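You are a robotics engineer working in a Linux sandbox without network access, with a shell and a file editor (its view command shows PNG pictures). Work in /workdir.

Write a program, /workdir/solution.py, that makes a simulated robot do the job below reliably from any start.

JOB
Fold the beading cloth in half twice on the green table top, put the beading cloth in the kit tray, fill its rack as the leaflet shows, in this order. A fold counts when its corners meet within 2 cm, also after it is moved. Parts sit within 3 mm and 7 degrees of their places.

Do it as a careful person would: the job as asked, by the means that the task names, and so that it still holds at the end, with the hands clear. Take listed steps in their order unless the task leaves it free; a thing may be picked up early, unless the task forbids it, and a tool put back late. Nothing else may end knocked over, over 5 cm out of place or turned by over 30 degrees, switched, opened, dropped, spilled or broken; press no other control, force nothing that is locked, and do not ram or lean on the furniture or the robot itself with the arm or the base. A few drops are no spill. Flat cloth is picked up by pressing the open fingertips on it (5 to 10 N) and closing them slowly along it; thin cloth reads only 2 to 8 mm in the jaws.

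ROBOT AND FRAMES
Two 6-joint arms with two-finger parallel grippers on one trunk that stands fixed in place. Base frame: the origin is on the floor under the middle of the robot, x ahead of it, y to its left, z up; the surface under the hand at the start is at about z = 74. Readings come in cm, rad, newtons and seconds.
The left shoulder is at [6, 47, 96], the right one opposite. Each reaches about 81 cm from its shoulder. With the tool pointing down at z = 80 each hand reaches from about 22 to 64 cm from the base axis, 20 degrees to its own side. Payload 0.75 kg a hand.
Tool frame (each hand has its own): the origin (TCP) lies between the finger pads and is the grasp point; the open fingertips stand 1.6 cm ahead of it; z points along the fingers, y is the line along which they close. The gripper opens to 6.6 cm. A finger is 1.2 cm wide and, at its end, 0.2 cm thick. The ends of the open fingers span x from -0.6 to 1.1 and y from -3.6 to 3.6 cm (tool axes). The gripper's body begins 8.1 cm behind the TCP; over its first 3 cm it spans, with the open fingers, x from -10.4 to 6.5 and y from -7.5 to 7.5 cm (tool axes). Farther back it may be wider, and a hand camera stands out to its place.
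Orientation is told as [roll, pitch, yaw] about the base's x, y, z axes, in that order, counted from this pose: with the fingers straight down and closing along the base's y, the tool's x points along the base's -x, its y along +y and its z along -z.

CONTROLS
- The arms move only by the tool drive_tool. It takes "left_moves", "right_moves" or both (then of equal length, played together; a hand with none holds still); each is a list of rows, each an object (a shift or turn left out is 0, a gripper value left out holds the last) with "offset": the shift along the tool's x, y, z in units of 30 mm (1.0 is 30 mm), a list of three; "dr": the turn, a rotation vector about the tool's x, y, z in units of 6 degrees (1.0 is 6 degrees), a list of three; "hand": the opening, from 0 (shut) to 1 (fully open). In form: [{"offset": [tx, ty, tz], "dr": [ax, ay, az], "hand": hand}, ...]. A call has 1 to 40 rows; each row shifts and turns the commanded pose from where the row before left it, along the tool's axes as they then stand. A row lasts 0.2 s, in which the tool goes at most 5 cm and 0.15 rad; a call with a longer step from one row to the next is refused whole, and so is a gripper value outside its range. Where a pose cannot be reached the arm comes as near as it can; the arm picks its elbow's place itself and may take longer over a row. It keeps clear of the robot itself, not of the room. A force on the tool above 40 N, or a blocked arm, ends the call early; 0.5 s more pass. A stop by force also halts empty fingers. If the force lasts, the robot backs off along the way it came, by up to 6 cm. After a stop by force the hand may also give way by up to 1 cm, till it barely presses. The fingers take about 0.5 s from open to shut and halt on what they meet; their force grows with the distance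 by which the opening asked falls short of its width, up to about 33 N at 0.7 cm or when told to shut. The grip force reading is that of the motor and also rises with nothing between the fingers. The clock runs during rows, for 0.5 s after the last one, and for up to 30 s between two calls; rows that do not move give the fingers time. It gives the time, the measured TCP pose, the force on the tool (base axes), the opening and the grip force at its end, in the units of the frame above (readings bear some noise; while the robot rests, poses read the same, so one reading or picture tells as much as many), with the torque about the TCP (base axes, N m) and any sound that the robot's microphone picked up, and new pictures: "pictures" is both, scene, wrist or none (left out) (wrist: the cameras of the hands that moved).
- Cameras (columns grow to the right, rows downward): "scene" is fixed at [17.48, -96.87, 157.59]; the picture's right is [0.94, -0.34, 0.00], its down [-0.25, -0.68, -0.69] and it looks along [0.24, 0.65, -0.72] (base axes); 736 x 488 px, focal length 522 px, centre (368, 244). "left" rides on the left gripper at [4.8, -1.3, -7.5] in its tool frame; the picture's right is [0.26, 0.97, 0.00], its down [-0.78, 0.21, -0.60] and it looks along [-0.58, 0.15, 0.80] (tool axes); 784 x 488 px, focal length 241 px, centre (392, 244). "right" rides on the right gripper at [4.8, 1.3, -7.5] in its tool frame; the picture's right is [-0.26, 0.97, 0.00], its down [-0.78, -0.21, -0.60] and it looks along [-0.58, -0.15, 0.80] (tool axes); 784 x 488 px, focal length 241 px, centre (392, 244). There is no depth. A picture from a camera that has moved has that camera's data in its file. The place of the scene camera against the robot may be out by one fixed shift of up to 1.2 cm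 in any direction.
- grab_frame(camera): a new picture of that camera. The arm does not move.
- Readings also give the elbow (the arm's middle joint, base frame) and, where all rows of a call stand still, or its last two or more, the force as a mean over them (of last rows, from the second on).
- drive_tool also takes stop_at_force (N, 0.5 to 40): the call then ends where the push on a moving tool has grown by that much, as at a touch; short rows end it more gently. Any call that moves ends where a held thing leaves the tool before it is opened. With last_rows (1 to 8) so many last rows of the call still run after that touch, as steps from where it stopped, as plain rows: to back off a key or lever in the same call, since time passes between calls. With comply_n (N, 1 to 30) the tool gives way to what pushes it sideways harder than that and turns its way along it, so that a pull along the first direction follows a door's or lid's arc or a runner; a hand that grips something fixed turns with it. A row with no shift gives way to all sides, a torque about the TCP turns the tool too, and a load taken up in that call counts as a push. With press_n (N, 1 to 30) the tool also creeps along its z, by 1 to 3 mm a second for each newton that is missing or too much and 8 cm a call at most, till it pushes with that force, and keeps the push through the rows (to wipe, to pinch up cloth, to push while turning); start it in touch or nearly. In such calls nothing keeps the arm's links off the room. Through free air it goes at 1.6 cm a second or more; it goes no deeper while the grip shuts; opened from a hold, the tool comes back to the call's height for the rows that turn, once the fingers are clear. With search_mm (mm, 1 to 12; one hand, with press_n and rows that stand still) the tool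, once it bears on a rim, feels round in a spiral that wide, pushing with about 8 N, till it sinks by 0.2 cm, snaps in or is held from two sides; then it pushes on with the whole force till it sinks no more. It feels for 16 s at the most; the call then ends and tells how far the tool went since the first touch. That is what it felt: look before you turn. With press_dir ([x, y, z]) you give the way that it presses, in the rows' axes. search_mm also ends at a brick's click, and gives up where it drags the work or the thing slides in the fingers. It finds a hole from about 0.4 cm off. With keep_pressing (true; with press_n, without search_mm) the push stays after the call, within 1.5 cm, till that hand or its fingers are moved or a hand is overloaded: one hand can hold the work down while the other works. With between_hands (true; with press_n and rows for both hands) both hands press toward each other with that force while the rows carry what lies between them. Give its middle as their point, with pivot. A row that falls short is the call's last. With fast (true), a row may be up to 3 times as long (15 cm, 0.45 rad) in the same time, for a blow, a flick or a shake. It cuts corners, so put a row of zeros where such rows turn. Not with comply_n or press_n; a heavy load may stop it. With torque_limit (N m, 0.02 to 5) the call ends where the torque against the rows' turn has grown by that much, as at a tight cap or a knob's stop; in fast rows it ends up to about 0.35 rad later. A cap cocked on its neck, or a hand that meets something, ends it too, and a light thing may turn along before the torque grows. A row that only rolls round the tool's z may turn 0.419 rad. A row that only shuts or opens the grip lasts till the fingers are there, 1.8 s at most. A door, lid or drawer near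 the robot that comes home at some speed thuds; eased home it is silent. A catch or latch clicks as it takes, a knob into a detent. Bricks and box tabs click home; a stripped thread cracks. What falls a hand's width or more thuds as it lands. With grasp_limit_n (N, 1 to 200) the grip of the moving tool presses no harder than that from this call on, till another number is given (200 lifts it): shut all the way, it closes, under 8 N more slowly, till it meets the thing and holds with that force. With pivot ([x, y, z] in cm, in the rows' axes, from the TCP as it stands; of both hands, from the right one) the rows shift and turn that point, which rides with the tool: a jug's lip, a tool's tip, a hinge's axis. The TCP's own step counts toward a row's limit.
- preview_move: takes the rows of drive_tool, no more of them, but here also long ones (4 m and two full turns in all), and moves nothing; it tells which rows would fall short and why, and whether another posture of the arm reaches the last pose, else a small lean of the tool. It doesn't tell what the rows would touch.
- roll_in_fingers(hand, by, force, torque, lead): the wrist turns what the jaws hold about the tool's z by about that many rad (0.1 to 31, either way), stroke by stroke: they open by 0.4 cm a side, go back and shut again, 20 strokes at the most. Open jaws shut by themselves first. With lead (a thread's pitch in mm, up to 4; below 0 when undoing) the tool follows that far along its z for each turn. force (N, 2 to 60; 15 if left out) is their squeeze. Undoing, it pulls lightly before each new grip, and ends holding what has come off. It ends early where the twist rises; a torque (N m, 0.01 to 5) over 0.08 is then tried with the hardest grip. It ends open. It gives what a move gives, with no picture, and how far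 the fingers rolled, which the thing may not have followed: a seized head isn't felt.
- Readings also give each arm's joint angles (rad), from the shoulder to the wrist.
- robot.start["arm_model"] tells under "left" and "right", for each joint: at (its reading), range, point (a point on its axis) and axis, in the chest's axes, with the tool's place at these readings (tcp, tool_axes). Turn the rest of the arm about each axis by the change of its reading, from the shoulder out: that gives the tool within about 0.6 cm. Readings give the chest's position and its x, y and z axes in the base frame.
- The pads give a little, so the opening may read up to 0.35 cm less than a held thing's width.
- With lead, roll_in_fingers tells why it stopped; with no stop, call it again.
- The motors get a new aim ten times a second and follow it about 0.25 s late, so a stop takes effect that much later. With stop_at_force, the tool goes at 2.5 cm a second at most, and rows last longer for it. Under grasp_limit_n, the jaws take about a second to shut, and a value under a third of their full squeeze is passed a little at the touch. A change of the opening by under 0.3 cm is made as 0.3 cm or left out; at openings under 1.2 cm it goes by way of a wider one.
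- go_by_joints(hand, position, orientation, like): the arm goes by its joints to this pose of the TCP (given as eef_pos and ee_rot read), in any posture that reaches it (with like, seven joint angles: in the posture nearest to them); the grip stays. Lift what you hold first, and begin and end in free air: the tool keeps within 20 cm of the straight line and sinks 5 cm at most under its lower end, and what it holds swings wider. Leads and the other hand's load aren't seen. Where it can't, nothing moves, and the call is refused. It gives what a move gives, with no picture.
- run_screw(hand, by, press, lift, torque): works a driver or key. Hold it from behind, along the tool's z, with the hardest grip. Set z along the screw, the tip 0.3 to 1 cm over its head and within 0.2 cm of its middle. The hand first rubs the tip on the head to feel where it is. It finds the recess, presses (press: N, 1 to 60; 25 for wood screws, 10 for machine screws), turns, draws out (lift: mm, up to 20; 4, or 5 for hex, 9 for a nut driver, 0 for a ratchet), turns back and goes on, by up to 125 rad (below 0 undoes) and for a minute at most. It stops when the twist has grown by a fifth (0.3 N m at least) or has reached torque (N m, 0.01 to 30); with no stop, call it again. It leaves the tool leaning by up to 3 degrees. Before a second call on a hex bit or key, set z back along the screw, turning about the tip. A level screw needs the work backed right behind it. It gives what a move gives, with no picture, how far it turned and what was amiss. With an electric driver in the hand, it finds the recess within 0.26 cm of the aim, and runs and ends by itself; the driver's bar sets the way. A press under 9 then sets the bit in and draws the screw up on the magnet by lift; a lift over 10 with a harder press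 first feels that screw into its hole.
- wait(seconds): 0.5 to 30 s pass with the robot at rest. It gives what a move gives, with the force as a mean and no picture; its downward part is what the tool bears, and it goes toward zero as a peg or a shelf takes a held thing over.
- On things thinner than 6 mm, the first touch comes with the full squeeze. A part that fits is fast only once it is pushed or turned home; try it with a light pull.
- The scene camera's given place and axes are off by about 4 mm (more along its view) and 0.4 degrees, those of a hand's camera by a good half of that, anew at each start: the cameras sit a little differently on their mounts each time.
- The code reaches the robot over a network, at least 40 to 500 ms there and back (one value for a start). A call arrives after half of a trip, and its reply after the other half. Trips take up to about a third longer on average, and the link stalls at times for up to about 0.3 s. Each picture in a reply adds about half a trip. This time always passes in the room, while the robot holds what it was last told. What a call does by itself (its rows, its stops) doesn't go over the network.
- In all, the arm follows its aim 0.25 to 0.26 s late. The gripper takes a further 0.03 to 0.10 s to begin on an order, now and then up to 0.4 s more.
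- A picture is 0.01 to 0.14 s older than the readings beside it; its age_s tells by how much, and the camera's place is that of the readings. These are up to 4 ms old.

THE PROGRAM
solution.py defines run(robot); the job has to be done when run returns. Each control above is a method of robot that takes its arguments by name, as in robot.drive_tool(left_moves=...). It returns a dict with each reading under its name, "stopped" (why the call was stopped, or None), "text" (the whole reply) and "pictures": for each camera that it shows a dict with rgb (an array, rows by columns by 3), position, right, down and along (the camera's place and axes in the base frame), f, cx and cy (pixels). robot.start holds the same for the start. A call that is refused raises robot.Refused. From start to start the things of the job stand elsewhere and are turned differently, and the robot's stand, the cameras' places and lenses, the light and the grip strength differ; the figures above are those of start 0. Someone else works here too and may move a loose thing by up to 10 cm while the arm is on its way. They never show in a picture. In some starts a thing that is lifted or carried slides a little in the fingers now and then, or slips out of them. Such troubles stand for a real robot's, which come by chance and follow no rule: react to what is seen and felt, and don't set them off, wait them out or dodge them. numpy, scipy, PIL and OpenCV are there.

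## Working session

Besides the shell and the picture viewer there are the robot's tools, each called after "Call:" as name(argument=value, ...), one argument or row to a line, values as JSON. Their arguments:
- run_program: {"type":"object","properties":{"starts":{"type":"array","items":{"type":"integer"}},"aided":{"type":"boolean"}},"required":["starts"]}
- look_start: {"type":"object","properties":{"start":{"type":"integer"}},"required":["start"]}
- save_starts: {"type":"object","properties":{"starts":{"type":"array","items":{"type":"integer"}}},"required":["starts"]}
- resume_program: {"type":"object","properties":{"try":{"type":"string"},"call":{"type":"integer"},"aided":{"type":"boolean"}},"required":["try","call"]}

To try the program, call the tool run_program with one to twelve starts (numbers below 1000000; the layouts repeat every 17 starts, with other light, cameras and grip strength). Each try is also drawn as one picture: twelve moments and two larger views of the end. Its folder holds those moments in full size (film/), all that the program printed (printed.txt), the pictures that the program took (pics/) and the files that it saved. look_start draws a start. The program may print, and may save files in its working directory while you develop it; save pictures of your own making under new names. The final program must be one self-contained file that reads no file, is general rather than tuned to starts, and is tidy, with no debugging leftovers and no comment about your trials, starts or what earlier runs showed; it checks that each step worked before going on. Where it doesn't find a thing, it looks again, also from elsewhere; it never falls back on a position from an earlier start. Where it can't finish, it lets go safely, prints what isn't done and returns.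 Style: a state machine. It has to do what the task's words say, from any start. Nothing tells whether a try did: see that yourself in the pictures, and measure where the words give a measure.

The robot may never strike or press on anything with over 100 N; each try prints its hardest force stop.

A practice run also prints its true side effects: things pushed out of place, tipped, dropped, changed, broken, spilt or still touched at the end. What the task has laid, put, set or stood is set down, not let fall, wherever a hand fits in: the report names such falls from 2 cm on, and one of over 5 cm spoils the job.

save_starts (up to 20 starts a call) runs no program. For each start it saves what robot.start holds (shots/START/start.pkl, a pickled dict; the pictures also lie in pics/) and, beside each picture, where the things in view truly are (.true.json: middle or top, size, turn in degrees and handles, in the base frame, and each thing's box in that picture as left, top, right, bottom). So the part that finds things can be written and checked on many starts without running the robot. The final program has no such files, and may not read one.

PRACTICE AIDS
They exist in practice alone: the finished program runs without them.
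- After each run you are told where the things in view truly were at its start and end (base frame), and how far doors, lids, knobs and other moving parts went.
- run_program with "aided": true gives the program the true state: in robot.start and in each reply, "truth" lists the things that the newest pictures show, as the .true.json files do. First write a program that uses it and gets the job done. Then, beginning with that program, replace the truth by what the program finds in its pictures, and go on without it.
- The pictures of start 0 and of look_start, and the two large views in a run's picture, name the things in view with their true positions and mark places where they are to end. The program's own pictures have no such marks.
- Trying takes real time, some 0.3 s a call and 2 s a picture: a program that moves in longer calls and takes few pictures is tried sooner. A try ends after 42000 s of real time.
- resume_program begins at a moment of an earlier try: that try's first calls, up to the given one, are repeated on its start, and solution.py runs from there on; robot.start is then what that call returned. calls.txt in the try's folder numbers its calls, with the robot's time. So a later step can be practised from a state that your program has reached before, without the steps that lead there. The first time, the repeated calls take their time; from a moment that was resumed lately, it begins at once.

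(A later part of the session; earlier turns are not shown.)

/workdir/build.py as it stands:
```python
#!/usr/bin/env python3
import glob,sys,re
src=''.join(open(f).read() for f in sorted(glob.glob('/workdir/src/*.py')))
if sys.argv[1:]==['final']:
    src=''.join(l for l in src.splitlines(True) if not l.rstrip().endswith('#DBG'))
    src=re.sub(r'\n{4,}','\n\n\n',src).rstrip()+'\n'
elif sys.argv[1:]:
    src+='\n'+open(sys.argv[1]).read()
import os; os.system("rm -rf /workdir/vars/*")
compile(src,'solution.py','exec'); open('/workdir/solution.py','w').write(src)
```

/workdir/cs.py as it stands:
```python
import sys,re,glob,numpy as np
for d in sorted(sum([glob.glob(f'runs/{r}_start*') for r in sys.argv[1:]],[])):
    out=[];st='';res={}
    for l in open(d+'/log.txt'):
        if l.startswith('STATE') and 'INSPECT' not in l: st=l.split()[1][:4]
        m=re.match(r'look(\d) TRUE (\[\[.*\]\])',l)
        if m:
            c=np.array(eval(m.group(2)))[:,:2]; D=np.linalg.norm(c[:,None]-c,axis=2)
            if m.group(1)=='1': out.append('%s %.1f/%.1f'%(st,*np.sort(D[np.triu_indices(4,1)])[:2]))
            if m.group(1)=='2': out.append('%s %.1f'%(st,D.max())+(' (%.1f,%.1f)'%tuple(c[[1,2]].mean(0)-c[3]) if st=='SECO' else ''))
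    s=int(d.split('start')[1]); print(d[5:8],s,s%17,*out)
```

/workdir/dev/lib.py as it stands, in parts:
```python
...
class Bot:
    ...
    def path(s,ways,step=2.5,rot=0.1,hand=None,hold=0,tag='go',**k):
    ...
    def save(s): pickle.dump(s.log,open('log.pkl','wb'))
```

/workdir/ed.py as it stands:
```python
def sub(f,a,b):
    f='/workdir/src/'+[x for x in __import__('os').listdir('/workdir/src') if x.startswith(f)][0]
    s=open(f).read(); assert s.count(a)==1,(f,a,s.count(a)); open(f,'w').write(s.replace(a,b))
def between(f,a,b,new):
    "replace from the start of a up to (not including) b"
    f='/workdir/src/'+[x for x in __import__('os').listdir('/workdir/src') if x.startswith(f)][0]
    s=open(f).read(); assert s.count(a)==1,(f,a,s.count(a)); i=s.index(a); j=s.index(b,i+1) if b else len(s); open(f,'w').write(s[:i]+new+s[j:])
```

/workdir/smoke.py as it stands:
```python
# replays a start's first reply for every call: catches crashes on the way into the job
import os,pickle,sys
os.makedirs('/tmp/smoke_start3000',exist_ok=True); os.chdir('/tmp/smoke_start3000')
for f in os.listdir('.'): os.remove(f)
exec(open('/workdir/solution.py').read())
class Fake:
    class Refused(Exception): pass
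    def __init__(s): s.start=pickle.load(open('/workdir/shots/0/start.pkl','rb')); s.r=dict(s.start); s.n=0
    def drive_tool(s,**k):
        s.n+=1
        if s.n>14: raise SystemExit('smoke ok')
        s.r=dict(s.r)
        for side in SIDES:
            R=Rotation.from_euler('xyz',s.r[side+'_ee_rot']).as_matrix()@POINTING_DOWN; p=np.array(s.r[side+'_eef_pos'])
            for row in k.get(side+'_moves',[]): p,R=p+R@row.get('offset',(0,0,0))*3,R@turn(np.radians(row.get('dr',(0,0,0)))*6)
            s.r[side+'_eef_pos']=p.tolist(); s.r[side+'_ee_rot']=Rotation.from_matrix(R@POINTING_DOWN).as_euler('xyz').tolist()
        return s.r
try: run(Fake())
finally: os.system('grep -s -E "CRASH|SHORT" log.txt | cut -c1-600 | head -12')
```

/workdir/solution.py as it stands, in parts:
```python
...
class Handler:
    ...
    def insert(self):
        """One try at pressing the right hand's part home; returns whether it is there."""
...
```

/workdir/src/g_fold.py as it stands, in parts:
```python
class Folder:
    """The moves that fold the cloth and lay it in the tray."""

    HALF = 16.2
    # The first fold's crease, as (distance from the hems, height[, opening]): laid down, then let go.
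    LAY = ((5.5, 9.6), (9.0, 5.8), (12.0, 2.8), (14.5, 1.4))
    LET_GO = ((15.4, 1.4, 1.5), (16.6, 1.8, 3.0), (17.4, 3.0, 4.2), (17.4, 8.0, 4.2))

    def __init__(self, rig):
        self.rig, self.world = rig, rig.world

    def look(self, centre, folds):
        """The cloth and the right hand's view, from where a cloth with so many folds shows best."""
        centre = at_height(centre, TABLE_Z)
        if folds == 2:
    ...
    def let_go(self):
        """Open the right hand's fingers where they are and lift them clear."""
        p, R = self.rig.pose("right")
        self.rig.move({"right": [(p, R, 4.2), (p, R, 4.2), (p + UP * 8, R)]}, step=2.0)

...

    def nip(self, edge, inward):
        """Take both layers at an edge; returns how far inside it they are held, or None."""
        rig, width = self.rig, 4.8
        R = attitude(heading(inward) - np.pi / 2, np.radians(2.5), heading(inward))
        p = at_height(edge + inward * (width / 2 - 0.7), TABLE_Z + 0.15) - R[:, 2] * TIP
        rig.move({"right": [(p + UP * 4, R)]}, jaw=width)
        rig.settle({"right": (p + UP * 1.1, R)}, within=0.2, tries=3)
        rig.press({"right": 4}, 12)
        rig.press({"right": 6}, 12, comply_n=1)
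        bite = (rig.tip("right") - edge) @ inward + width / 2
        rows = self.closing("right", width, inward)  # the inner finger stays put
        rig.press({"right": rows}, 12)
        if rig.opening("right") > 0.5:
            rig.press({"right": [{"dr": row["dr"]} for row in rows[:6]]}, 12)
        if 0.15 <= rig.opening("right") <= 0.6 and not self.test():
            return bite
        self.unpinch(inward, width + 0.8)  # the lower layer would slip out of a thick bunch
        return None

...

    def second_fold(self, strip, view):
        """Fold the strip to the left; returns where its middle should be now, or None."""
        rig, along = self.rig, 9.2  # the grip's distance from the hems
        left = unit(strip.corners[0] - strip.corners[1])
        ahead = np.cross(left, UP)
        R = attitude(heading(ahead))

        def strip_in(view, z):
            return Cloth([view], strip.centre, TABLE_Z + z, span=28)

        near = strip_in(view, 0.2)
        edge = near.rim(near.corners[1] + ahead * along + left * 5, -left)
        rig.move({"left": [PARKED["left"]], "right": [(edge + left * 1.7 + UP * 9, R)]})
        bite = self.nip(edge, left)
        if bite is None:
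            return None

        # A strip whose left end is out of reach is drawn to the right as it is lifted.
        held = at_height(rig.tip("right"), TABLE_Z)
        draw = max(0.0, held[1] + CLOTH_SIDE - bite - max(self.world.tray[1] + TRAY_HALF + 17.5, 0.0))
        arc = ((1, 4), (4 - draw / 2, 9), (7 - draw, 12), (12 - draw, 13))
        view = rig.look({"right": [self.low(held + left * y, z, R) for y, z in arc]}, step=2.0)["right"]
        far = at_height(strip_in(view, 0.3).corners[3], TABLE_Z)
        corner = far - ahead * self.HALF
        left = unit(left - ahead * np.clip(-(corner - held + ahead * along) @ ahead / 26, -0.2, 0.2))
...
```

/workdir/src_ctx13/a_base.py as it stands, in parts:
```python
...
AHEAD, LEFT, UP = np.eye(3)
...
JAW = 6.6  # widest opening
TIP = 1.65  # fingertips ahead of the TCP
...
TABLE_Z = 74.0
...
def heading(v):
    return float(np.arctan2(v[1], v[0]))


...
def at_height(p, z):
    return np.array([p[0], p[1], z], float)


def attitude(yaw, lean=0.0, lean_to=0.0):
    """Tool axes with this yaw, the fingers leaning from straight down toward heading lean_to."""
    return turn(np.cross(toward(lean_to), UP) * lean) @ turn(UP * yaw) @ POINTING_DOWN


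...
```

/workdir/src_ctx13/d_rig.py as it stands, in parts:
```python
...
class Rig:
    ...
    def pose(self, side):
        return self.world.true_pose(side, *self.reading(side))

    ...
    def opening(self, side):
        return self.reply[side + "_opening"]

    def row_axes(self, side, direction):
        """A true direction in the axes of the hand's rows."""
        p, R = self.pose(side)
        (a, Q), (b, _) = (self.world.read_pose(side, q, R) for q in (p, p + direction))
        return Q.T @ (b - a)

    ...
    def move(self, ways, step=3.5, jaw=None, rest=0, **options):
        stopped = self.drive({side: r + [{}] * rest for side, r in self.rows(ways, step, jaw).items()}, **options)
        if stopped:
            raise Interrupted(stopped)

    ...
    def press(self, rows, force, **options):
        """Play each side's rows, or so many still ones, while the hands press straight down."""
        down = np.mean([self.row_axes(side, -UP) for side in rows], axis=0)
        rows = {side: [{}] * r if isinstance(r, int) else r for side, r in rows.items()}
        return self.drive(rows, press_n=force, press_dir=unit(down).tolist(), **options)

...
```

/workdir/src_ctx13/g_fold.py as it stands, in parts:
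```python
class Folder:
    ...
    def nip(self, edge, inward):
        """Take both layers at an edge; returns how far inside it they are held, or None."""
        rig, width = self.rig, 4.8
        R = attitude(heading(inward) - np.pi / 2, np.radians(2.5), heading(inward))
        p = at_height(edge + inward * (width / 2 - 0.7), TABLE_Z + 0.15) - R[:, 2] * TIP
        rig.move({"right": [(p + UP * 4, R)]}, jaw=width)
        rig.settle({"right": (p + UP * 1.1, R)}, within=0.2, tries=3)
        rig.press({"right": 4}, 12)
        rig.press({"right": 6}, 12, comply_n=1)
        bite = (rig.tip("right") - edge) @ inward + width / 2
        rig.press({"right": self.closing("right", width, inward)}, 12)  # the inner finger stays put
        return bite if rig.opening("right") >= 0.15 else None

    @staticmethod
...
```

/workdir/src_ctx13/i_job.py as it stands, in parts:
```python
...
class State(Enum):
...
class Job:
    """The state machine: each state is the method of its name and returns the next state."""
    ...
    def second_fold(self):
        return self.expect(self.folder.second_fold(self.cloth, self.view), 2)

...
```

```bash
cd /workdir && cp src_ctx13/* src/ && PYTHONPATH=. python3 - <<'E'
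from ed import *
sub('g','''    def nip(self, edge, inward):
        """Take both layers at an edge; returns how far inside it they are held, or None."""
        rig, width = self.rig, 4.8
        R = attitude(heading(inward) - np.pi / 2, np.radians(2.5), heading(inward))
        p = at_height(edge + inward * (width / 2 - 0.7), TABLE_Z + 0.15) - R[:, 2] * TIP
''','''    def nip(self, edge, inward, attempt):
        """Take both layers at an edge; returns how far inside it they are held, or None."""
        rig, width = self.rig, 4.8
        outside = 0.7 if attempt == 1 else 1.5  # an edge that has been nipped before bunches more easily
        R = attitude(heading(inward) - np.pi / 2, np.radians(2.5), heading(inward))
        p = at_height(edge + inward * (width / 2 - outside), TABLE_Z + 0.15) - R[:, 2] * TIP
''')
sub('g','''        return bite if rig.opening("right") >= 0.15 else None
''','''        if rig.opening("right") >= 0.15 and (rig.opening("right") < self.BUNCH or attempt > self.CHOOSY):
            return bite
        self.unpinch(inward, width + 0.8)
        return None

    def unpinch(self, inward, width):
        """Move the right hand's outer finger back out, so that the edge lies flat again, and lift the hand."""
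        rig = self.rig
        widths = np.linspace(max(rig.opening("right"), 1.2), width, 12)
        step = rig.row_axes("right", -inward * (width - rig.opening("right")) / 2) / len(widths) / 3
        rig.press({"right": [{"hand": float(w / JAW), "offset": step.tolist()} for w in widths] + [{}] * 2}, 6)
        p, R = rig.pose("right")
        rig.move({"right": [(p + UP * 8, R)]}, step=2.0)
''')
sub('g','''    def second_fold(self, strip, view):''','''    def second_fold(self, strip, view, attempt):''')
sub('g','''        bite = self.nip(edge, left)
        if bite is None:
            self.let_go()
''','''        bite = self.nip(edge, left, attempt)
        if bite is None:
''')
sub('g','''    HALF = 16.2
''','''    HALF = 16.2
    BUNCH = 0.9  # a nip as thick as this can lose its lower layer
    CHOOSY = 2  # so many such nips are undone
''')
sub('i','''self.folder.second_fold(self.cloth, self.view), 2)''','''self.folder.second_fold(self.cloth, self.view, self.tries[State.SECOND_FOLD, None]), 2)''')
E
cat > e30.py <<'E'
# cloth only; the first nip is always undone, the second always taken
Folder.BUNCH=0.0
Folder.CHOOSY=1
Job.next_part=lambda self: State.FINISH
E
./build.py e30.py && python3 lint.py; OMP_NUM_THREADS=1 python3 smoke.py 2>&1 | tail -3
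```

```text
unused ['info', 'pairs', 'why']
long []
Stopping: the step 'find tray' keeps failing.
Not done: fold the cloth twice with its corners together, put the cloth in the tray, put the red tube in the rack, put the green tube in the rack, put the blue tube in the rack, put the needle case in the rack, put the purple bobbin in the rack, put the black bobbin in the rack, put the wax in the rack.
```

Call:
run_program(
  starts=[9209,9226,9301,9302,9303,9305,9307,9309,9310,9312,9313,9315],
  aided=true,
)

```text
start 9209: the program ran to its end; ended at 131 s after 51 calls; force stops 0; side effects: none; picture: runs/058_start9209/film.png
truly, at the start (base frame, cm): beading cloth middle [38.5, -6.9, 74.1], its own corners [[20.7, 8.8, 74.1], [22.9, -23.5, 74.1], [55.2, -21.9, 74.1], [53.0, 10.3, 74.1]], 100% lying open; green table top top [49.5, -7.0, 74.0], turned -90.0 degrees; kit tray top [45.0, -40.5, 74.5], turned -90.0 degrees; sample tube middle [52.0, 35.1, 77.2], turned 145.0 degrees; sample tube middle [37.5, 31.7, 77.2], turned -78.0 degrees; sample tube middle [56.3, 22.1, 77.2], turned -84.0 degrees; needle case middle [26.5, 13.1, 77.2], turned -75.0 degrees; thread bobbin middle [36.5, 18.6, 75.1], turned 109.0 degrees; thread bobbin middle [37.9, 14.0, 75.1], turned 4.0 degrees; beeswax cake middle [45.7, 24.8, 75.7], turned 29.0 degrees; kit tray middle [41.0, -40.5, 77.5], turned -90.0 degrees
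truly, at the end (base frame, cm): beading cloth middle [44.2, -40.7, 75.1], its own corners [[36.5, -32.7, 74.8], [36.7, -32.7, 74.9], [36.5, -33.4, 75.2], [36.9, -33.3, 74.6]], 26% lying open; kit tray top [45.0, -40.5, 74.5], turned -90.0 degrees; sample tube middle [52.0, 35.1, 77.2], turned 145.0 degrees; sample tube middle [37.5, 31.7, 77.2], turned -78.0 degrees; sample tube middle [56.3, 22.1, 77.2], turned -84.0 degrees; needle case middle [26.5, 13.1, 77.2], turned -75.0 degrees; thread bobbin middle [36.5, 18.6, 75.1], turned 109.0 degrees; thread bobbin middle [37.9, 14.0, 75.1], turned 4.0 degrees; beeswax cake middle [45.7, 24.8, 75.7], turned 29.0 degrees; kit tray middle [41.0, -40.5, 77.5], turned -90.0 degrees; leaflet middle [69.3, -39.0, 87.3], turned -91.0 degrees
Not done: put the red tube in the rack, put the green tube in the rack, put the blue tube in the rack, put the needle case in the rack, put the purple bobbin in the rack, put the black bobbin in the rack, put the wax in the rack.

start 9226: the program ran to its end; ended at 113 s after 51 calls; force stops 0; side effects: none; picture: runs/058_start9226/film.png
truly, at the start (base frame, cm): beading cloth middle [38.5, -6.9, 74.1], its own corners [[20.7, 8.8, 74.1], [22.9, -23.5, 74.1], [55.2, -21.9, 74.1], [53.0, 10.3, 74.1]], 100% lying open; green table top top [49.5, -7.0, 74.0], turned -90.0 degrees; kit tray top [45.0, -40.5, 74.5], turned -90.0 degrees; sample tube middle [52.0, 35.1, 77.2], turned 145.0 degrees; sample tube middle [37.5, 31.7, 77.2], turned -78.0 degrees; sample tube middle [56.3, 22.1, 77.2], turned -84.0 degrees; needle case middle [26.5, 13.1, 77.2], turned -75.0 degrees; thread bobbin middle [36.5, 18.6, 75.1], turned 109.0 degrees; thread bobbin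 middle [37.9, 14.0, 75.1], turned 4.0 degrees; beeswax cake middle [45.7, 24.8, 75.7], turned 29.0 degrees; kit tray middle [41.0, -40.5, 77.5], turned -90.0 degrees
truly, at the end (base frame, cm): beading cloth middle [44.4, -40.2, 75.1], its own corners [[36.0, -33.0, 74.7], [36.3, -32.5, 74.9], [36.2, -33.2, 75.1], [36.7, -33.4, 74.6]], 26% lying open; kit tray top [45.0, -40.5, 74.5], turned -90.0 degrees; sample tube middle [52.0, 35.1, 77.2], turned 145.0 degrees; sample tube middle [37.5, 31.7, 77.2], turned -78.0 degrees; sample tube middle [56.3, 22.1, 77.2], turned -84.0 degrees; needle case middle [26.5, 13.1, 77.2], turned -75.0 degrees; thread bobbin middle [36.5, 18.6, 75.1], turned 109.0 degrees; thread bobbin middle [37.9, 14.0, 75.1], turned 4.0 degrees; beeswax cake middle [45.7, 24.8, 75.7], turned 29.0 degrees; kit tray middle [41.0, -40.5, 77.5], turned -90.0 degrees; leaflet middle [69.3, -39.0, 87.3], turned -91.0 degrees
Not done: put the red tube in the rack, put the green tube in the rack, put the blue tube in the rack, put the needle case in the rack, put the purple bobbin in the rack, put the black bobbin in the rack, put the wax in the rack.

start 9301: the program ran to its end; ended at 150 s after 77 calls; force stops 0; side effects: none; picture: runs/058_start9301/film.png
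truly, at the start (base frame, cm): beading cloth middle [38.9, 1.9, 74.1], its own corners [[21.8, 18.2, 74.1], [22.9, -14.2, 74.1], [55.2, -13.7, 74.1], [54.1, 18.6, 74.1]], 100% lying open; green table top top [49.5, 3.0, 74.0], turned -90.0 degrees; kit tray top [45.0, -30.5, 74.5], turned -90.0 degrees; sample tube middle [32.9, 26.0, 77.2], turned 72.0 degrees; sample tube middle [52.4, 30.8, 77.2], turned -77.0 degrees; sample tube middle [32.3, 40.4, 77.2], turned -54.0 degrees; needle case middle [37.2, 35.8, 77.2], turned -64.0 degrees; thread bobbin middle [37.5, 29.0, 75.1], turned 85.0 degrees; thread bobbin middle [44.9, 41.6, 75.1], turned 65.0 degrees; beeswax cake middle [36.6, 55.4, 75.7], turned 62.0 degrees; kit tray middle [41.0, -30.5, 77.5], turned -90.0 degrees
truly, at the end (base frame, cm): beading cloth middle [40.6, 9.1, 75.0], its own corners [[31.3, 11.4, 74.2], [31.3, 10.5, 74.7], [32.2, 1.6, 74.1], [32.0, 13.0, 74.1]], 27% lying open; green table top top [49.5, 3.0, 74.0], turned -90.0 degrees; kit tray top [45.0, -30.7, 74.5], turned -90.0 degrees; sample tube middle [32.9, 26.0, 77.2], turned 72.0 degrees; sample tube middle [52.4, 30.8, 77.2], turned -77.0 degrees; sample tube middle [32.3, 40.4, 77.2], turned -54.0 degrees; needle case middle [37.2, 35.8, 77.2], turned -64.0 degrees; thread bobbin middle [37.5, 29.0, 75.1], turned 85.0 degrees; thread bobbin middle [44.9, 41.6, 75.1], turned 65.0 degrees; beeswax cake middle [36.6, 55.4, 75.7], turned 62.0 degrees; kit tray middle [41.0, -30.7, 77.5], turned -90.0 degrees; leaflet middle [69.4, -31.2, 87.3], turned -91.0 degrees
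Stopping: the step 'inspect cloth' keeps failing.
Not done: put the cloth in the tray, put the red tube in the rack, put the green tube in the rack, put the blue tube in the rack, put the needle case in the rack, put the purple bobbin in the rack, put the black bobbin in the rack, put the wax in the rack.

start 9302: the program ran to its end; ended at 135 s after 56 calls; force stops 0; side effects: none; picture: runs/058_start9302/film.png
truly, at the start (base frame, cm): beading cloth middle [45.4, -3.2, 74.1], its own corners [[26.7, 11.4, 74.1], [30.9, -20.7, 74.1], [63.0, -17.2, 74.1], [58.8, 14.9, 74.1]], 100% lying open; green table top top [54.5, -2.0, 74.0], turned -90.0 degrees; kit tray top [50.0, -35.5, 74.5], turned -90.0 degrees; sample tube middle [42.2, 32.1, 77.2], turned 40.0 degrees; sample tube middle [35.0, 19.2, 77.2], turned -174.0 degrees; sample tube middle [40.8, 19.1, 77.2], turned 44.0 degrees; needle case middle [33.6, 35.0, 77.2], turned -117.0 degrees; thread bobbin middle [35.0, 44.6, 75.1], turned 138.0 degrees; thread bobbin middle [48.4, 41.5, 75.1], turned -67.0 degrees; beeswax cake middle [30.6, 26.5, 75.7], turned -24.0 degrees; kit tray middle [46.0, -35.5, 77.5], turned -90.0 degrees
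truly, at the end (base frame, cm): beading cloth middle [48.9, -35.6, 75.0], its own corners [[40.9, -27.7, 74.7], [41.3, -27.3, 74.9], [41.3, -28.3, 75.1], [41.4, -28.5, 74.6]], 27% lying open; kit tray top [50.0, -35.5, 74.5], turned -90.0 degrees; sample tube middle [42.2, 32.1, 77.2], turned 40.0 degrees; sample tube middle [35.0, 19.2, 77.2], turned -174.0 degrees; sample tube middle [40.8, 19.1, 77.2], turned 44.0 degrees; needle case middle [33.6, 35.0, 77.2], turned -117.0 degrees; thread bobbin middle [35.0, 44.6, 75.1], turned 138.0 degrees; thread bobbin middle [48.4, 41.5, 75.1], turned -67.0 degrees; beeswax cake middle [30.6, 26.5, 75.7], turned -24.0 degrees; kit tray middle [46.0, -35.5, 77.5], turned -90.0 degrees
Not done: put the red tube in the rack, put the green tube in the rack, put the blue tube in the rack, put the needle case in the rack, put the purple bobbin in the rack, put the black bobbin in the rack, put the wax in the rack.

start 9303: the program ran to its end; ended at 132 s after 56 calls; force stops 0; side effects: none; picture: runs/058_start9303/film.png
truly, at the start (base frame, cm): beading cloth middle [44.9, -0.8, 74.1], its own corners [[27.8, 15.5, 74.1], [28.8, -16.8, 74.1], [61.1, -16.4, 74.1], [60.1, 15.9, 74.1]], 100% lying open; green table top top [54.5, -2.0, 74.0], turned -90.0 degrees; kit tray top [50.0, -35.5, 74.5], turned -90.0 degrees; sample tube middle [32.6, 49.4, 77.2], turned -91.0 degrees; sample tube middle [34.0, 26.2, 77.2], turned 34.0 degrees; sample tube middle [37.0, 38.4, 77.2], turned -169.0 degrees; needle case middle [47.4, 19.1, 77.2], turned -80.0 degrees; thread bobbin middle [37.8, 47.8, 75.1], turned -40.0 degrees; thread bobbin middle [43.0, 23.6, 75.1], turned -31.0 degrees; beeswax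 cake middle [56.9, 22.9, 75.7], turned -15.0 degrees; kit tray middle [46.0, -35.5, 77.5], turned -90.0 degrees
truly, at the end (base frame, cm): beading cloth middle [49.8, -35.3, 75.0], its own corners [[42.2, -27.3, 74.8], [42.5, -26.8, 74.9], [42.6, -27.3, 75.1], [42.5, -28.0, 74.6]], 27% lying open; green table top top [54.5, -2.0, 74.0], turned -90.0 degrees; kit tray top [50.0, -35.5, 74.5], turned -90.0 degrees; sample tube middle [32.6, 49.4, 77.2], turned -91.0 degrees; sample tube middle [34.0, 26.2, 77.2], turned 34.0 degrees; sample tube middle [37.0, 38.4, 77.2], turned -169.0 degrees; needle case middle [47.4, 19.1, 77.2], turned -80.0 degrees; thread bobbin middle [37.8, 47.8, 75.1], turned -40.0 degrees; thread bobbin middle [43.0, 23.6, 75.1], turned -31.0 degrees; beeswax cake middle [56.9, 22.9, 75.7], turned -15.0 degrees; kit tray middle [46.0, -35.5, 77.5], turned -90.0 degrees; leaflet middle [74.5, -33.6, 87.3], turned -89.0 degrees
Not done: put the red tube in the rack, put the green tube in the rack, put the blue tube in the rack, put the needle case in the rack, put the purple bobbin in the rack, put the black bobbin in the rack, put the wax in the rack.

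start 9305: the program ran to its end; ended at 143 s after 56 calls; force stops 0; side effects: none; picture: runs/058_start9305/film.png
truly, at the start (base frame, cm): beading cloth middle [49.6, 0.8, 74.1], its own corners [[32.3, 16.8, 74.1], [33.8, -15.5, 74.1], [66.1, -14.5, 74.1], [64.5, 17.7, 74.1]], 100% lying open; green table top top [59.5, 3.0, 74.0], turned -90.0 degrees; kit tray top [55.0, -30.5, 74.5], turned -90.0 degrees; sample tube middle [60.6, 35.7, 77.2], turned -172.0 degrees; sample tube middle [32.8, 32.9, 77.2], turned -83.0 degrees; sample tube middle [41.4, 51.8, 77.2], turned -52.0 degrees; needle case middle [38.1, 35.2, 77.2], turned -90.0 degrees; thread bobbin middle [56.8, 44.3, 75.1], turned 25.0 degrees; thread bobbin middle [52.5, 27.3, 75.1], turned -8.0 degrees; beeswax cake middle [34.6, 40.2, 75.7], turned -114.0 degrees; kit tray middle [51.0, -30.5, 77.5], turned -90.0 degrees
truly, at the end (base frame, cm): beading cloth middle [54.3, -30.3, 75.1], its own corners [[47.3, -21.9, 74.8], [47.3, -21.8, 74.9], [47.2, -22.3, 75.1], [47.5, -22.4, 74.6]], 27% lying open; green table top top [59.5, 3.0, 74.0], turned -90.0 degrees; kit tray top [55.0, -30.8, 74.5], turned -90.0 degrees; sample tube middle [60.6, 35.7, 77.2], turned -172.0 degrees; sample tube middle [32.8, 32.9, 77.2], turned -83.0 degrees; sample tube middle [41.4, 51.8, 77.2], turned -52.0 degrees; needle case middle [38.1, 35.2, 77.2], turned -90.0 degrees; thread bobbin middle [56.8, 44.3, 75.1], turned 25.0 degrees; thread bobbin middle [52.5, 27.3, 75.1], turned -8.0 degrees; beeswax cake middle [34.6, 40.2, 75.7], turned -114.0 degrees; kit tray middle [51.0, -30.8, 77.5], turned -90.0 degrees
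Not done: put the red tube in the rack, put the green tube in the rack, put the blue tube in the rack, put the needle case in the rack, put the purple bobbin in the rack, put the black bobbin in the rack, put the wax in the rack.

start 9307: the program ran to its end; ended at 126 s after 55 calls; force stops 0; side effects: none; picture: runs/058_start9307/film.png
truly, at the start (base frame, cm): beading cloth middle [44.5, -3.1, 74.1], its own corners [[25.3, 10.8, 74.1], [30.6, -21.1, 74.1], [62.6, -16.4, 74.1], [57.2, 15.5, 74.1]], 100% lying open; green table top top [54.5, -2.0, 74.0], turned -90.0 degrees; sample tube middle [35.0, 50.1, 77.2], turned 29.0 degrees; sample tube middle [27.0, 29.7, 77.2], turned 101.0 degrees; sample tube middle [38.7, 22.6, 77.2], turned -30.0 degrees; needle case middle [44.3, 35.8, 77.2], turned -113.0 degrees; thread bobbin middle [44.5, 44.1, 75.1], turned -5.0 degrees; thread bobbin middle [32.0, 31.2, 75.1], turned 139.0 degrees; beeswax cake middle [37.8, 35.9, 75.7], turned -123.0 degrees; kit tray middle [46.0, -35.5, 77.5], turned -90.0 degrees
truly, at the end (base frame, cm): beading cloth middle [48.9, -35.3, 75.0], its own corners [[40.8, -27.2, 74.8], [49.7, -34.3, 74.8], [41.0, -28.4, 75.0], [41.0, -27.7, 74.6]], 27% lying open; green table top top [54.5, -2.0, 74.0], turned -90.0 degrees; kit tray top [50.0, -35.5, 74.5], turned -90.0 degrees; sample tube middle [35.0, 50.1, 77.2], turned 29.0 degrees; sample tube middle [27.0, 29.7, 77.2], turned 101.0 degrees; sample tube middle [38.7, 22.6, 77.2], turned -30.0 degrees; needle case middle [44.3, 35.8, 77.2], turned -113.0 degrees; thread bobbin middle [44.5, 44.1, 75.1], turned -5.0 degrees; thread bobbin middle [32.0, 31.2, 75.1], turned 139.0 degrees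; beeswax cake middle [37.8, 35.9, 75.7], turned -123.0 degrees; kit tray middle [46.0, -35.5, 77.5], turned -90.0 degrees; leaflet middle [73.9, -37.5, 87.3], turned -92.0 degrees
Not done: put the red tube in the rack, put the green tube in the rack, put the blue tube in the rack, put the needle case in the rack, put the purple bobbin in the rack, put the black bobbin in the rack, put the wax in the rack.

start 9309: the program ran to its end; ended at 168 s after 74 calls; force stops 0; side effects: none; picture: runs/058_start9309/film.png
truly, at the start (base frame, cm): beading cloth middle [51.6, 9.9, 74.1], its own corners [[33.6, 25.4, 74.1], [36.2, -6.9, 74.1], [68.5, -4.9, 74.1], [65.9, 27.3, 74.1]], 100% lying open; green table top top [59.5, 8.0, 74.0], turned -90.0 degrees; kit tray top [55.0, -25.5, 74.5], turned -90.0 degrees; sample tube middle [44.2, 35.5, 77.2], turned 123.0 degrees; sample tube middle [41.8, 28.5, 77.2], turned 164.0 degrees; sample tube middle [56.7, 31.7, 77.2], turned -134.0 degrees; needle case middle [33.1, 35.3, 77.2], turned -56.0 degrees; thread bobbin middle [35.2, 27.9, 75.1], turned 140.0 degrees; thread bobbin middle [59.7, 55.6, 75.1], turned 47.0 degrees; beeswax cake middle [36.7, 45.4, 75.7], turned -88.0 degrees; kit tray middle [51.0, -25.5, 77.5], turned -90.0 degrees
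truly, at the end (base frame, cm): beading cloth middle [53.6, -26.4, 75.1], its own corners [[45.1, -20.0, 74.8], [46.4, -17.5, 74.6], [46.1, -18.7, 74.9], [45.7, -20.6, 74.6]], 27% lying open; green table top top [59.5, 8.0, 74.0], turned -90.0 degrees; kit tray top [54.8, -25.8, 74.5], turned -89.0 degrees; sample tube middle [44.2, 35.5, 77.2], turned 123.0 degrees; sample tube middle [41.8, 28.5, 77.2], turned 164.0 degrees; sample tube middle [56.7, 31.7, 77.2], turned -134.0 degrees; needle case middle [33.1, 35.3, 77.2], turned -56.0 degrees; thread bobbin middle [35.2, 27.9, 75.1], turned 140.0 degrees; beeswax cake middle [36.7, 45.4, 75.7], turned -88.0 degrees; kit tray middle [50.8, -25.9, 77.5], turned -89.0 degrees
Not done: put the red tube in the rack, put the green tube in the rack, put the blue tube in the rack, put the needle case in the rack, put the purple bobbin in the rack, put the black bobbin in the rack, put the wax in the rack.

start 9310: the program ran to its end; ended at 159 s after 64 calls; force stops 0; side effects: none; picture: runs/058_start9310/film.png
truly, at the start (base frame, cm): beading cloth middle [49.6, 0.0, 74.1], its own corners [[32.2, 16.0, 74.1], [33.8, -16.3, 74.1], [66.1, -15.3, 74.1], [64.5, 16.9, 74.1]], 100% lying open; green table top top [59.5, -2.0, 74.0], turned -90.0 degrees; kit tray top [55.0, -35.5, 74.5], turned -90.0 degrees; sample tube middle [58.2, 32.4, 77.2], turned -90.0 degrees; sample tube middle [47.4, 26.0, 77.2], turned 60.0 degrees; sample tube middle [41.1, 42.5, 77.2], turned -151.0 degrees; needle case middle [42.4, 28.0, 77.2], turned -74.0 degrees; thread bobbin middle [36.5, 36.3, 75.1], turned 29.0 degrees; thread bobbin middle [63.4, 44.1, 75.1], turned 97.0 degrees; beeswax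 cake middle [38.1, 26.0, 75.7], turned -96.0 degrees; kit tray middle [51.0, -35.5, 77.5], turned -90.0 degrees
truly, at the end (base frame, cm): beading cloth middle [53.9, -35.4, 75.0], its own corners [[45.2, -27.5, 74.8], [47.1, -27.0, 74.9], [47.2, -28.1, 75.1], [45.7, -28.1, 74.6]], 28% lying open; green table top top [59.5, -2.0, 74.0], turned -90.0 degrees; kit tray top [55.0, -35.5, 74.5], turned -90.0 degrees; sample tube middle [58.2, 32.4, 77.2], turned -90.0 degrees; sample tube middle [47.4, 26.0, 77.2], turned 60.0 degrees; sample tube middle [41.1, 42.5, 77.2], turned -151.0 degrees; needle case middle [42.4, 28.0, 77.2], turned -74.0 degrees; thread bobbin middle [36.5, 36.3, 75.1], turned 29.0 degrees; thread bobbin middle [63.4, 44.1, 75.1], turned 97.0 degrees; beeswax cake middle [38.1, 26.0, 75.7], turned -96.0 degrees; kit tray middle [51.0, -35.5, 77.5], turned -90.0 degrees
Not done: put the red tube in the rack, put the green tube in the rack, put the blue tube in the rack, put the needle case in the rack, put the purple bobbin in the rack, put the black bobbin in the rack, put the wax in the rack.

start 9312: the program ran to its end; ended at 131 s after 56 calls; force stops 0; side effects: none; picture: runs/058_start9312/film.png
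truly, at the start (base frame, cm): beading cloth middle [46.6, 9.9, 74.1], its own corners [[28.6, 25.4, 74.1], [31.2, -6.9, 74.1], [63.5, -4.9, 74.1], [60.9, 27.3, 74.1]], 100% lying open; green table top top [54.5, 8.0, 74.0], turned -90.0 degrees; kit tray top [50.0, -25.5, 74.5], turned -90.0 degrees; sample tube middle [63.4, 32.3, 77.2], turned -65.0 degrees; sample tube middle [36.7, 34.4, 77.2], turned 143.0 degrees; sample tube middle [28.7, 40.2, 77.2], turned -104.0 degrees; needle case middle [35.3, 43.7, 77.2], turned -66.0 degrees; thread bobbin middle [43.2, 38.9, 75.1], turned -78.0 degrees; thread bobbin middle [30.2, 34.4, 75.1], turned 158.0 degrees; beeswax cake middle [59.2, 39.1, 75.7], turned -39.0 degrees; kit tray middle [46.0, -25.5, 77.5], turned -90.0 degrees
truly, at the end (base frame, cm): beading cloth middle [48.3, -26.4, 75.0], its own corners [[40.2, -18.9, 74.7], [40.8, -18.1, 74.9], [40.5, -19.3, 75.3], [40.5, -19.7, 74.6]], 27% lying open; green table top top [54.5, 8.0, 74.0], turned -90.0 degrees; kit tray top [50.0, -25.7, 74.5], turned -90.0 degrees; sample tube middle [63.4, 32.3, 77.2], turned -65.0 degrees; sample tube middle [36.7, 34.4, 77.2], turned 143.0 degrees; sample tube middle [28.7, 40.2, 77.2], turned -104.0 degrees; needle case middle [35.3, 43.7, 77.2], turned -66.0 degrees; thread bobbin middle [43.2, 38.9, 75.1], turned -78.0 degrees; thread bobbin middle [30.2, 34.4, 75.1], turned 158.0 degrees; beeswax cake middle [59.2, 39.1, 75.7], turned -39.0 degrees; kit tray middle [46.0, -25.7, 77.5], turned -90.0 degrees; leaflet middle [74.5, -28.5, 87.3], turned -89.0 degrees
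Not done: put the red tube in the rack, put the green tube in the rack, put the blue tube in the rack, put the needle case in the rack, put the purple bobbin in the rack, put the black bobbin in the rack, put the wax in the rack.

start 9313: the program ran to its end; ended at 141 s after 56 calls; force stops 0; side effects: none; picture: runs/058_start9313/film.png
truly, at the start (base frame, cm): beading cloth middle [44.4, 4.0, 74.1], its own corners [[26.0, 18.9, 74.1], [29.6, -13.3, 74.1], [61.8, -10.2, 74.1], [58.1, 21.9, 74.1]], 100% lying open; green table top top [54.5, 3.0, 74.0], turned -90.0 degrees; kit tray top [50.0, -30.5, 74.5], turned -90.0 degrees; sample tube middle [50.7, 27.8, 77.2], turned 141.0 degrees; sample tube middle [29.4, 45.4, 77.2], turned 98.0 degrees; sample tube middle [34.8, 40.0, 77.2], turned -113.0 degrees; needle case middle [32.0, 23.4, 77.2], turned -117.0 degrees; thread bobbin middle [44.7, 44.1, 75.1], turned -136.0 degrees; thread bobbin middle [50.5, 37.8, 75.1], turned 80.0 degrees; beeswax cake middle [37.8, 28.7, 75.7], turned 38.0 degrees; kit tray middle [46.0, -30.5, 77.5], turned -90.0 degrees
truly, at the end (base frame, cm): beading cloth middle [48.5, -30.6, 75.0], its own corners [[39.9, -23.2, 74.8], [40.2, -23.4, 74.9], [40.2, -24.3, 75.3], [40.3, -23.6, 74.6]], 27% lying open; green table top top [54.5, 3.0, 74.0], turned -90.0 degrees; kit tray top [50.0, -30.7, 74.5], turned -90.0 degrees; sample tube middle [50.7, 27.8, 77.2], turned 141.0 degrees; sample tube middle [29.4, 45.4, 77.2], turned 98.0 degrees; sample tube middle [34.8, 40.0, 77.2], turned -113.0 degrees; needle case middle [32.0, 23.4, 77.2], turned -117.0 degrees; thread bobbin middle [44.7, 44.1, 75.1], turned -136.0 degrees; thread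 bobbin middle [50.5, 37.8, 75.1], turned 80.0 degrees; beeswax cake middle [37.8, 28.7, 75.7], turned 38.0 degrees; kit tray middle [46.0, -30.7, 77.5], turned -90.0 degrees; leaflet middle [74.7, -32.8, 87.3], turned -90.0 degrees
Not done: put the red tube in the rack, put the green tube in the rack, put the blue tube in the rack, put the needle case in the rack, put the purple bobbin in the rack, put the black bobbin in the rack, put the wax in the rack.

start 9315: the program ran to its end; ended at 132 s after 56 calls; force stops 0; side effects: none; picture: runs/058_start9315/film.png
truly, at the start (base frame, cm): beading cloth middle [40.2, 5.6, 74.1], its own corners [[23.6, 22.4, 74.1], [23.6, -9.9, 74.1], [55.9, -10.5, 74.1], [55.9, 21.8, 74.1]], 100% lying open; green table top top [49.5, 3.0, 74.0], turned -90.0 degrees; kit tray top [45.0, -30.5, 74.5], turned -90.0 degrees; sample tube middle [30.8, 23.7, 77.2], turned -73.0 degrees; sample tube middle [32.5, 41.9, 77.2], turned 15.0 degrees; sample tube middle [29.0, 32.2, 77.2], turned 11.0 degrees; needle case middle [26.1, 36.3, 77.2], turned -105.0 degrees; thread bobbin middle [46.3, 28.8, 75.1], turned 165.0 degrees; thread bobbin middle [49.0, 47.4, 75.1], turned 49.0 degrees; beeswax cake middle [37.5, 50.8, 75.7], turned -109.0 degrees; kit tray middle [41.0, -30.5, 77.5], turned -90.0 degrees
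truly, at the end (base frame, cm): beading cloth middle [43.9, -30.7, 75.1], its own corners [[36.4, -22.5, 74.8], [36.0, -22.7, 74.9], [36.5, -24.1, 75.3], [36.8, -23.0, 74.6]], 27% lying open; green table top top [49.5, 3.0, 74.0], turned -90.0 degrees; kit tray top [45.0, -30.6, 74.5], turned -90.0 degrees; sample tube middle [30.8, 23.7, 77.2], turned -73.0 degrees; sample tube middle [32.5, 41.9, 77.2], turned 15.0 degrees; sample tube middle [29.0, 32.2, 77.2], turned 11.0 degrees; needle case middle [26.1, 36.3, 77.2], turned -105.0 degrees; thread bobbin middle [46.3, 28.8, 75.1], turned 165.0 degrees; thread bobbin middle [49.0, 47.4, 75.1], turned 49.0 degrees; beeswax cake middle [37.5, 50.8, 75.7], turned -109.0 degrees; kit tray middle [41.0, -30.6, 77.5], turned -90.0 degrees; leaflet middle [69.9, -32.0, 87.3], turned -90.0 degrees
Not done: put the red tube in the rack, put the green tube in the rack, put the blue tube in the rack, put the needle case in the rack, put the purple bobbin in the rack, put the black bobbin in the rack, put the wax in the rack.
```

```bash
cd /workdir && python3 cs.py 058; for d in runs/058_start*; do echo -n "${d#*start} "; awk '/STATE SECOND_FOLD/{f=1} /STATE (MAKE|STOW|SMOOTH)/{f=0} f' $d/log.txt | grep -A2 "comply_n" | grep -oE " o[0-9.]+ g[0-9.]+" | tr '\n' ' '; grep -oE "bite [0-9.]+" $d/log.txt; done; for s in 9301 9307; do grep -E "^STATE|^CLOTH|look2 TRUE" runs/058_start$s/log.txt | cut -c1-170 | sed -n '8,24p'; done
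```

```text
058 9209 12 FIRS 0.8/0.9 SECO 0.9/0.9 SECO 1.9 (0.2,1.5) STOW 0.7
058 9226 12 FIRS 0.9/1.0 SECO 0.8/0.9 SECO 1.9 (0.1,1.5) STOW 1.0
058 9301 2 FIRS 0.8/1.0 SECO 0.8/0.9 SECO 11.2 (1.0,-9.6) SMOO 12.3 SMOO 12.3 SMOO 11.4 SMOO 11.4 SMOO 11.4 SMOO 11.4 SMOO 11.4 SMOO 11.4 SMOO 11.4 SMOO 11.4 SMOO 11.4 SMOO 11.4 SMOO 11.4 SMOO 11.4 SMOO 11.4 SMOO 11.4 SMOO 11.4 SMOO 11.4 SMOO 11.4 SMOO 11.4 SMOO 11.4 SMOO 11.4 SMOO 11.4 SMOO 11.4 SMOO 11.4 SMOO 11.4 SMOO 11.4 SMOO 11.4 SMOO 11.4 SMOO 11.4 SMOO 11.4 SMOO 11.4 SMOO 11.4
058 9302 3 FIRS 0.7/0.9 SECO 0.8/0.9 SECO 2.6 (0.1,2.2) MAKE 2.5 STOW 1.2
058 9303 4 FIRS 0.8/0.9 SECO 0.7/0.9 SECO 2.0 (-0.2,1.6) MAKE 2.0 STOW 1.2
058 9305 6 FIRS 0.8/0.8 SECO 0.7/0.8 SECO 1.4 (-0.2,1.0) MAKE 1.4 STOW 0.6
058 9307 8 FIRS 0.9/0.9 SECO 0.9/0.9 SECO 10.9 (4.6,-2.0) MAKE 10.8 STOW 11.4
058 9309 10 FIRS 0.9/1.0 SECO 0.9/1.0 SECO 10.2 (2.7,-1.6) SMOO 3.3 RECO 3.2 RECO 3.2 MAKE 3.3 STOW 3.2
058 9310 11 FIRS 0.9/1.0 SECO 0.9/0.9 SECO 2.9 (2.1,1.6) RECO 2.9 MAKE 2.9 STOW 2.1
058 9312 13 FIRS 0.9/0.9 SECO 0.8/0.9 SECO 2.1 (0.5,1.5) MAKE 2.1 STOW 1.6
058 9313 14 FIRS 0.8/0.9 SECO 0.8/0.8 SECO 1.3 (0.1,0.8) MAKE 1.3 STOW 1.1
058 9315 16 FIRS 0.9/0.9 SECO 0.9/0.9 SECO 2.6 (-0.4,0.3) MAKE 2.4 STOW 1.6
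9209  o4.82 g0.1  o0.85 g23.9  o5.47 g0.0  o4.73 g0.1  o0.34 g10.1  o0.32 g10.5 bite 3.34
9226  o4.83 g0.6  o0.27 g32.8  o5.55 g0.1  o4.83 g0.1  o0.42 g33.0  o0.42 g32.7 bite 3.23
9301  o4.81 g0.7  o0.29 g28.3  o5.5 g0.0  o4.84 g0.2  o0.9 g28.0  o0.92 g28.4 bite 3.23
9302  o4.8 g0.1  o0.27 g32.7  o5.46 g0.2  o4.83 g0.0  o0.45 g32.3  o0.45 g33.4 bite 3.22
9303  o4.84 g0.4  o0.28 g29.3  o5.42 g0.1  o4.8 g0.2  o0.56 g19.3  o0.56 g18.4 bite 3.21
9305  o4.82 g0.0  o0.28 g33.2  o5.52 g0.0  o4.84 g0.5  o0.5 g32.9  o0.48 g33.8 bite 3.30
9307  o4.79 g0.0  o0.27 g32.0  o5.47 g0.1  o4.75 g0.0  o0.76 g21.7  o0.38 g31.7 bite 3.48
9309  o4.81 g0.6  o0.26 g32.7  o5.43 g0.0  o4.76 g0.2  o0.26 g32.7  o0.26 g32.8 bite 3.28
9310  o4.76 g0.2  o0.32 g22.2  o5.42 g0.0  o4.83 g0.5  o0.88 g19.0  o0.84 g17.9 bite 3.25
9312  o4.86 g1.1  o0.27 g32.9  o5.51 g0.0  o4.81 g0.6  o0.76 g22.4  o0.43 g33.6 bite 3.22
9313  o4.84 g0.3  o0.27 g32.7  o5.49 g0.1  o4.81 g0.5  o0.46 g32.8  o0.46 g33.2 bite 3.30
9315  o4.86 g0.4  o0.27 g31.1  o5.49 g0.0  o4.83 g0.0  o0.39 g31.0  o0.36 g31.3 bite 3.27
CLOTH 1 [16.92 32.78] 15.9 16.7 496 [36.67  0.06 74.3 ] [36.87 -0.74 74.3 ] [1 1 1 1]
STATE SECOND_FOLD 
STATE INSPECT_CLOTH 
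CLOTH 2 [17.33 17.58] 16.1 15.3 255 [37.21 -3.22 74.8 ] [37.77 -3.19 74.  ] [1 1 1 0]
look2 TRUE [[29.5, 4.2, 74.1], [36.4, -3.2, 76.7], [27.6, -5.4, 74.1], [31.0, 5.3, 74.1]] 78.2 0.28
STATE SMOOTH 
STATE INSPECT_CLOTH 
CLOTH None [14.4  16.35] 19.4 18.0 183 [34.51  1.73 74.8 ] [37.21 -3.22 74.8 ] [0 0 1 0]
look2 TRUE [[26.1, 8.1, 74.2], [25.7, 7.4, 74.4], [22.1, -1.9, 74.1], [27.7, 9.0, 74.1]] 78.1 0.27
STATE INSPECT_CLOTH 
CLOTH 2 [17.18 17.12] 15.8 15.5 227 [33.68  1.45 74.8 ] [34.51  1.73 74.8 ] [1 0 1 1]
look2 TRUE [[26.1, 8.1, 74.2], [25.7, 7.4, 74.4], [22.1, -1.9, 74.1], [27.7, 9.0, 74.1]] 78.1 0.27
STATE SMOOTH 
STATE INSPECT_CLOTH 
CLOTH None [20.13 15.55] 21.3 15.1 201 [40.08  9.8  74.8 ] [33.68  1.45 74.8 ] [1 1 1 0]
look2 TRUE [[31.3, 11.4, 74.2], [31.3, 10.5, 74.7], [32.2, 1.6, 74.1], [32.0, 13.0, 74.1]] 77.5 0.27
STATE INSPECT_CLOTH 
CLOTH 1 [16.78 32.97] 16.4 16.8 497 [36.71 -4.29 74.3 ] [36.94 -4.48 74.3 ] [1 1 1 1]
STATE SECOND_FOLD 
STATE INSPECT_CLOTH 
CLOTH 2 [17.11 16.39] 16.4 15.8 251 [36.65 -3.7  74.8 ] [36.94 -5.29 74.  ] [1 1 1 0]
look2 TRUE [[28.3, 3.8, 74.2], [37.6, -1.8, 74.3], [28.9, 3.7, 74.4], [28.6, 3.0, 74.1]] 76.1 0.27
STATE MAKE_ROOM 
STATE INSPECT_CLOTH 
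CLOTH 2 [16.72 16.78] 16.5 15.5 256 [36.47  0.67 74.8 ] [36.65  1.54 74.8 ] [1 1 1 1]
look2 TRUE [[28.1, 8.3, 74.2], [37.3, 2.6, 74.3], [28.7, 8.2, 74.4], [28.4, 7.6, 74.1]] 76.2 0.27
STATE STOW 
STATE INSPECT_CLOTH 
CLOTH 2 [16.43 16.29] 16.9 16.3 247 [ 48.73 -35.33  75.3 ] [ 49.92 -35.68  74.  ] [1 1 1 0]
look2 TRUE [[40.8, -27.2, 74.8], [49.7, -34.3, 74.8], [41.0, -28.4, 75.0], [41.0, -27.7, 74.6]] 77.2 0.27
STATE NEXT_PART 
```

```bash
cd /workdir && for s in 9307 9301 9309; do grep -B2 "look2 TRUE" runs/058_start$s/log.txt | grep -B3 -m1 "look2" | cut -c1-100; ls runs/058_start$s/v0[3-5]*_right.pkl | tr '\n' ' '; echo; awk '/STATE SECOND_FOLD/{n++} n==2' runs/058_start$s/log.txt | grep -E "^  \[|^STATE" | cut -c1-22 | head -24 | tr '\n' ';'; done; ls runs/058_start9307/pics | grep png | tr '\n' ' '
```

```text
     view right (142, 142, 165) 82 0.93 [-0.05  0.01  0.02] [0.05 0.05 0.1 ] [-0.02 -0.   -0.  ]
CLOTH 2 [17.11 16.39] 16.4 15.8 251 [36.65 -3.7  74.8 ] [36.94 -5.29 74.  ] [1 1 1 0]
look2 TRUE [[28.3, 3.8, 74.2], [37.6, -1.8, 74.3], [28.9, 3.7, 74.4], [28.6, 3.0, 74.1]] 76.1 0.27
runs/058_start9307/v031_right.pkl runs/058_start9307/v032_right.pkl runs/058_start9307/v037_right.pkl runs/058_start9307/v042_right.pkl runs/058_start9307/v054_right.pkl 
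STATE SECOND_FOLD ;  [24] t59.8 w174 n7 l;  [25] t60.6 w174 n1 r;  [26] t62.2 w175 n5 r;  [27] t63.8 w177 n5 r;  [28] t65.2 w180 n4 r;  [29] t67.0 w185 n6 r;  [30] t71.0 w200 n17 ;  [31] t74.1 w214 n13 ;  [32] t76.1 w224 n6 r;  [33] t78.0 w233 n6 r;  [34] t79.2 w239 n3 r;  [35] t80.2 w243 n2 r;  [36] t82.6 w251 n9 r;STATE INSPECT_CLOTH ;  [37] t84.4 w253 n6 r;STATE MAKE_ROOM ;  [38] t87.8 w255 n13 ;  [39] t89.5 w259 n6 l;  [40] t91.5 w268 n7 l;  [41] t95.1 w274 n15 ;STATE INSPECT_CLOTH ;  [42] t97.9 w277 n11 ;STATE STOW ;     view right (77, 77, 101) 35 0.77 [-0.03  0.03 -0.01] [0.05 0.03 0.06] [-0. -0.  0.]
CLOTH 2 [17.33 17.58] 16.1 15.3 255 [37.21 -3.22 74.8 ] [37.77 -3.19 74.  ] [1 1 1 0]
look2 TRUE [[29.5, 4.2, 74.1], [36.4, -3.2, 76.7], [27.6, -5.4, 74.1], [31.0, 5.3, 74.1]] 78.2 0.28
runs/058_start9301/v033_right.pkl runs/058_start9301/v034_right.pkl runs/058_start9301/v039_right.pkl runs/058_start9301/v042_right.pkl runs/058_start9301/v043_right.pkl runs/058_start9301/v046_right.pkl runs/058_start9301/v047_right.pkl runs/058_start9301/v048_right.pkl runs/058_start9301/v049_right.pkl runs/058_start9301/v050_right.pkl runs/058_start9301/v051_right.pkl runs/058_start9301/v052_right.pkl runs/058_start9301/v053_right.pkl runs/058_start9301/v054_right.pkl runs/058_start9301/v055_right.pkl runs/058_start9301/v056_right.pkl runs/058_start9301/v057_right.pkl runs/058_start9301/v058_right.pkl runs/058_start9301/v059_right.pkl 
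STATE SECOND_FOLD ;  [25] t60.0 w178 n6 l;  [26] t61.0 w179 n1 r;  [27] t62.6 w180 n5 r;  [28] t64.2 w181 n5 r;  [29] t65.8 w182 n5 r;  [30] t67.2 w185 n4 r;  [31] t69.0 w191 n6 r;  [32] t72.9 w206 n17 ;  [33] t76.3 w220 n14 ;  [34] t78.7 w230 n8 r;  [35] t80.6 w237 n6 r;  [36] t81.8 w241 n3 r;  [37] t82.8 w244 n2 r;  [38] t85.4 w252 n10 ;STATE INSPECT_CLOTH ;  [39] t87.2 w254 n6 r;STATE SMOOTH ;  [40] t89.7 w258 n9 r;  [41] t93.3 w273 n15 ;STATE INSPECT_CLOTH ;  [42] t95.3 w275 n7 r;STATE INSPECT_CLOTH ;  [43] t96.8 w277 n4 r;     view right (148, 148, 168) 94 0.96 [0.2  0.16 0.02] [ 0.15  0.1  -0.36] [-0.02 -0.01  0.  ]
CLOTH 2 [16.54 17.26] 18.1 15.4 249 [41.12 -0.41 74.8 ] [40.43 -1.96 74.  ] [1 1 1 0]
look2 TRUE [[32.3, 6.2, 74.3], [33.6, 8.7, 74.1], [37.4, -0.8, 75.6], [32.8, 5.5, 74.1]] 76.7 0.28
runs/058_start9309/v033_right.pkl runs/058_start9309/v034_right.pkl runs/058_start9309/v039_right.pkl runs/058_start9309/v042_right.pkl runs/058_start9309/v049_right.pkl runs/058_start9309/v056_right.pkl 
STATE SECOND_FOLD ;  [26] t63.8 w174 n5 l;  [27] t64.8 w175 n2 r;  [28] t66.4 w176 n5 r;  [29] t68.1 w177 n5 r;  [30] t69.5 w180 n4 r;  [31] t71.3 w186 n6 r;  [32] t75.3 w204 n17 ;  [33] t79.1 w222 n16 ;  [34] t81.3 w232 n7 r;  [35] t83.3 w241 n6 r;  [36] t84.6 w248 n3 r;  [37] t85.6 w255 n2 r;  [38] t88.2 w264 n10 ;STATE INSPECT_CLOTH ;  [39] t90.0 w267 n6 r;STATE SMOOTH ;  [40] t92.6 w270 n9 r;  [41] t96.5 w279 n16 ;STATE INSPECT_CLOTH ;  [42] t98.5 w282 n7 r;STATE SMOOTH ;  [43] t101.1 w284 n9 ;  [44] t104.1 w290 n19;000_left.png 000_right.png 000_scene.png 001_left.png 001_right.png 001_scene.png 002_left.png 002_right.png 003_left.png 003_right.png 010_left.png 010_right.png 017_left.png 017_right.png 030_left.png 030_right.png 041_right.png 042_right.png 049_right.png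 056_right.png 071_right.png 
```

```bash
cd /workdir && python3 - <<'E'
import pickle
from PIL import Image
fs=['runs/058_start9307/v031_right.pkl','runs/058_start9307/v037_right.pkl','runs/058_start9307/v042_right.pkl','runs/058_start9307/v054_right.pkl']
import sys
sys.path.insert(0,'.')
import solution
sys.modules['__main__'].__dict__.update(solution.__dict__)
M=Image.new('RGB',(2*600,2*420))
for k,f in enumerate(fs):
    d=pickle.load(open(f,'rb'))
    M.paste(Image.fromarray(d['pic']['rgb']).crop((90,0,690,420)),((k%2)*600,(k//2)*420))
M.save('v/a.png')
E
grep -ln "\.ear(" t*.py
```

```text
(no output)
```

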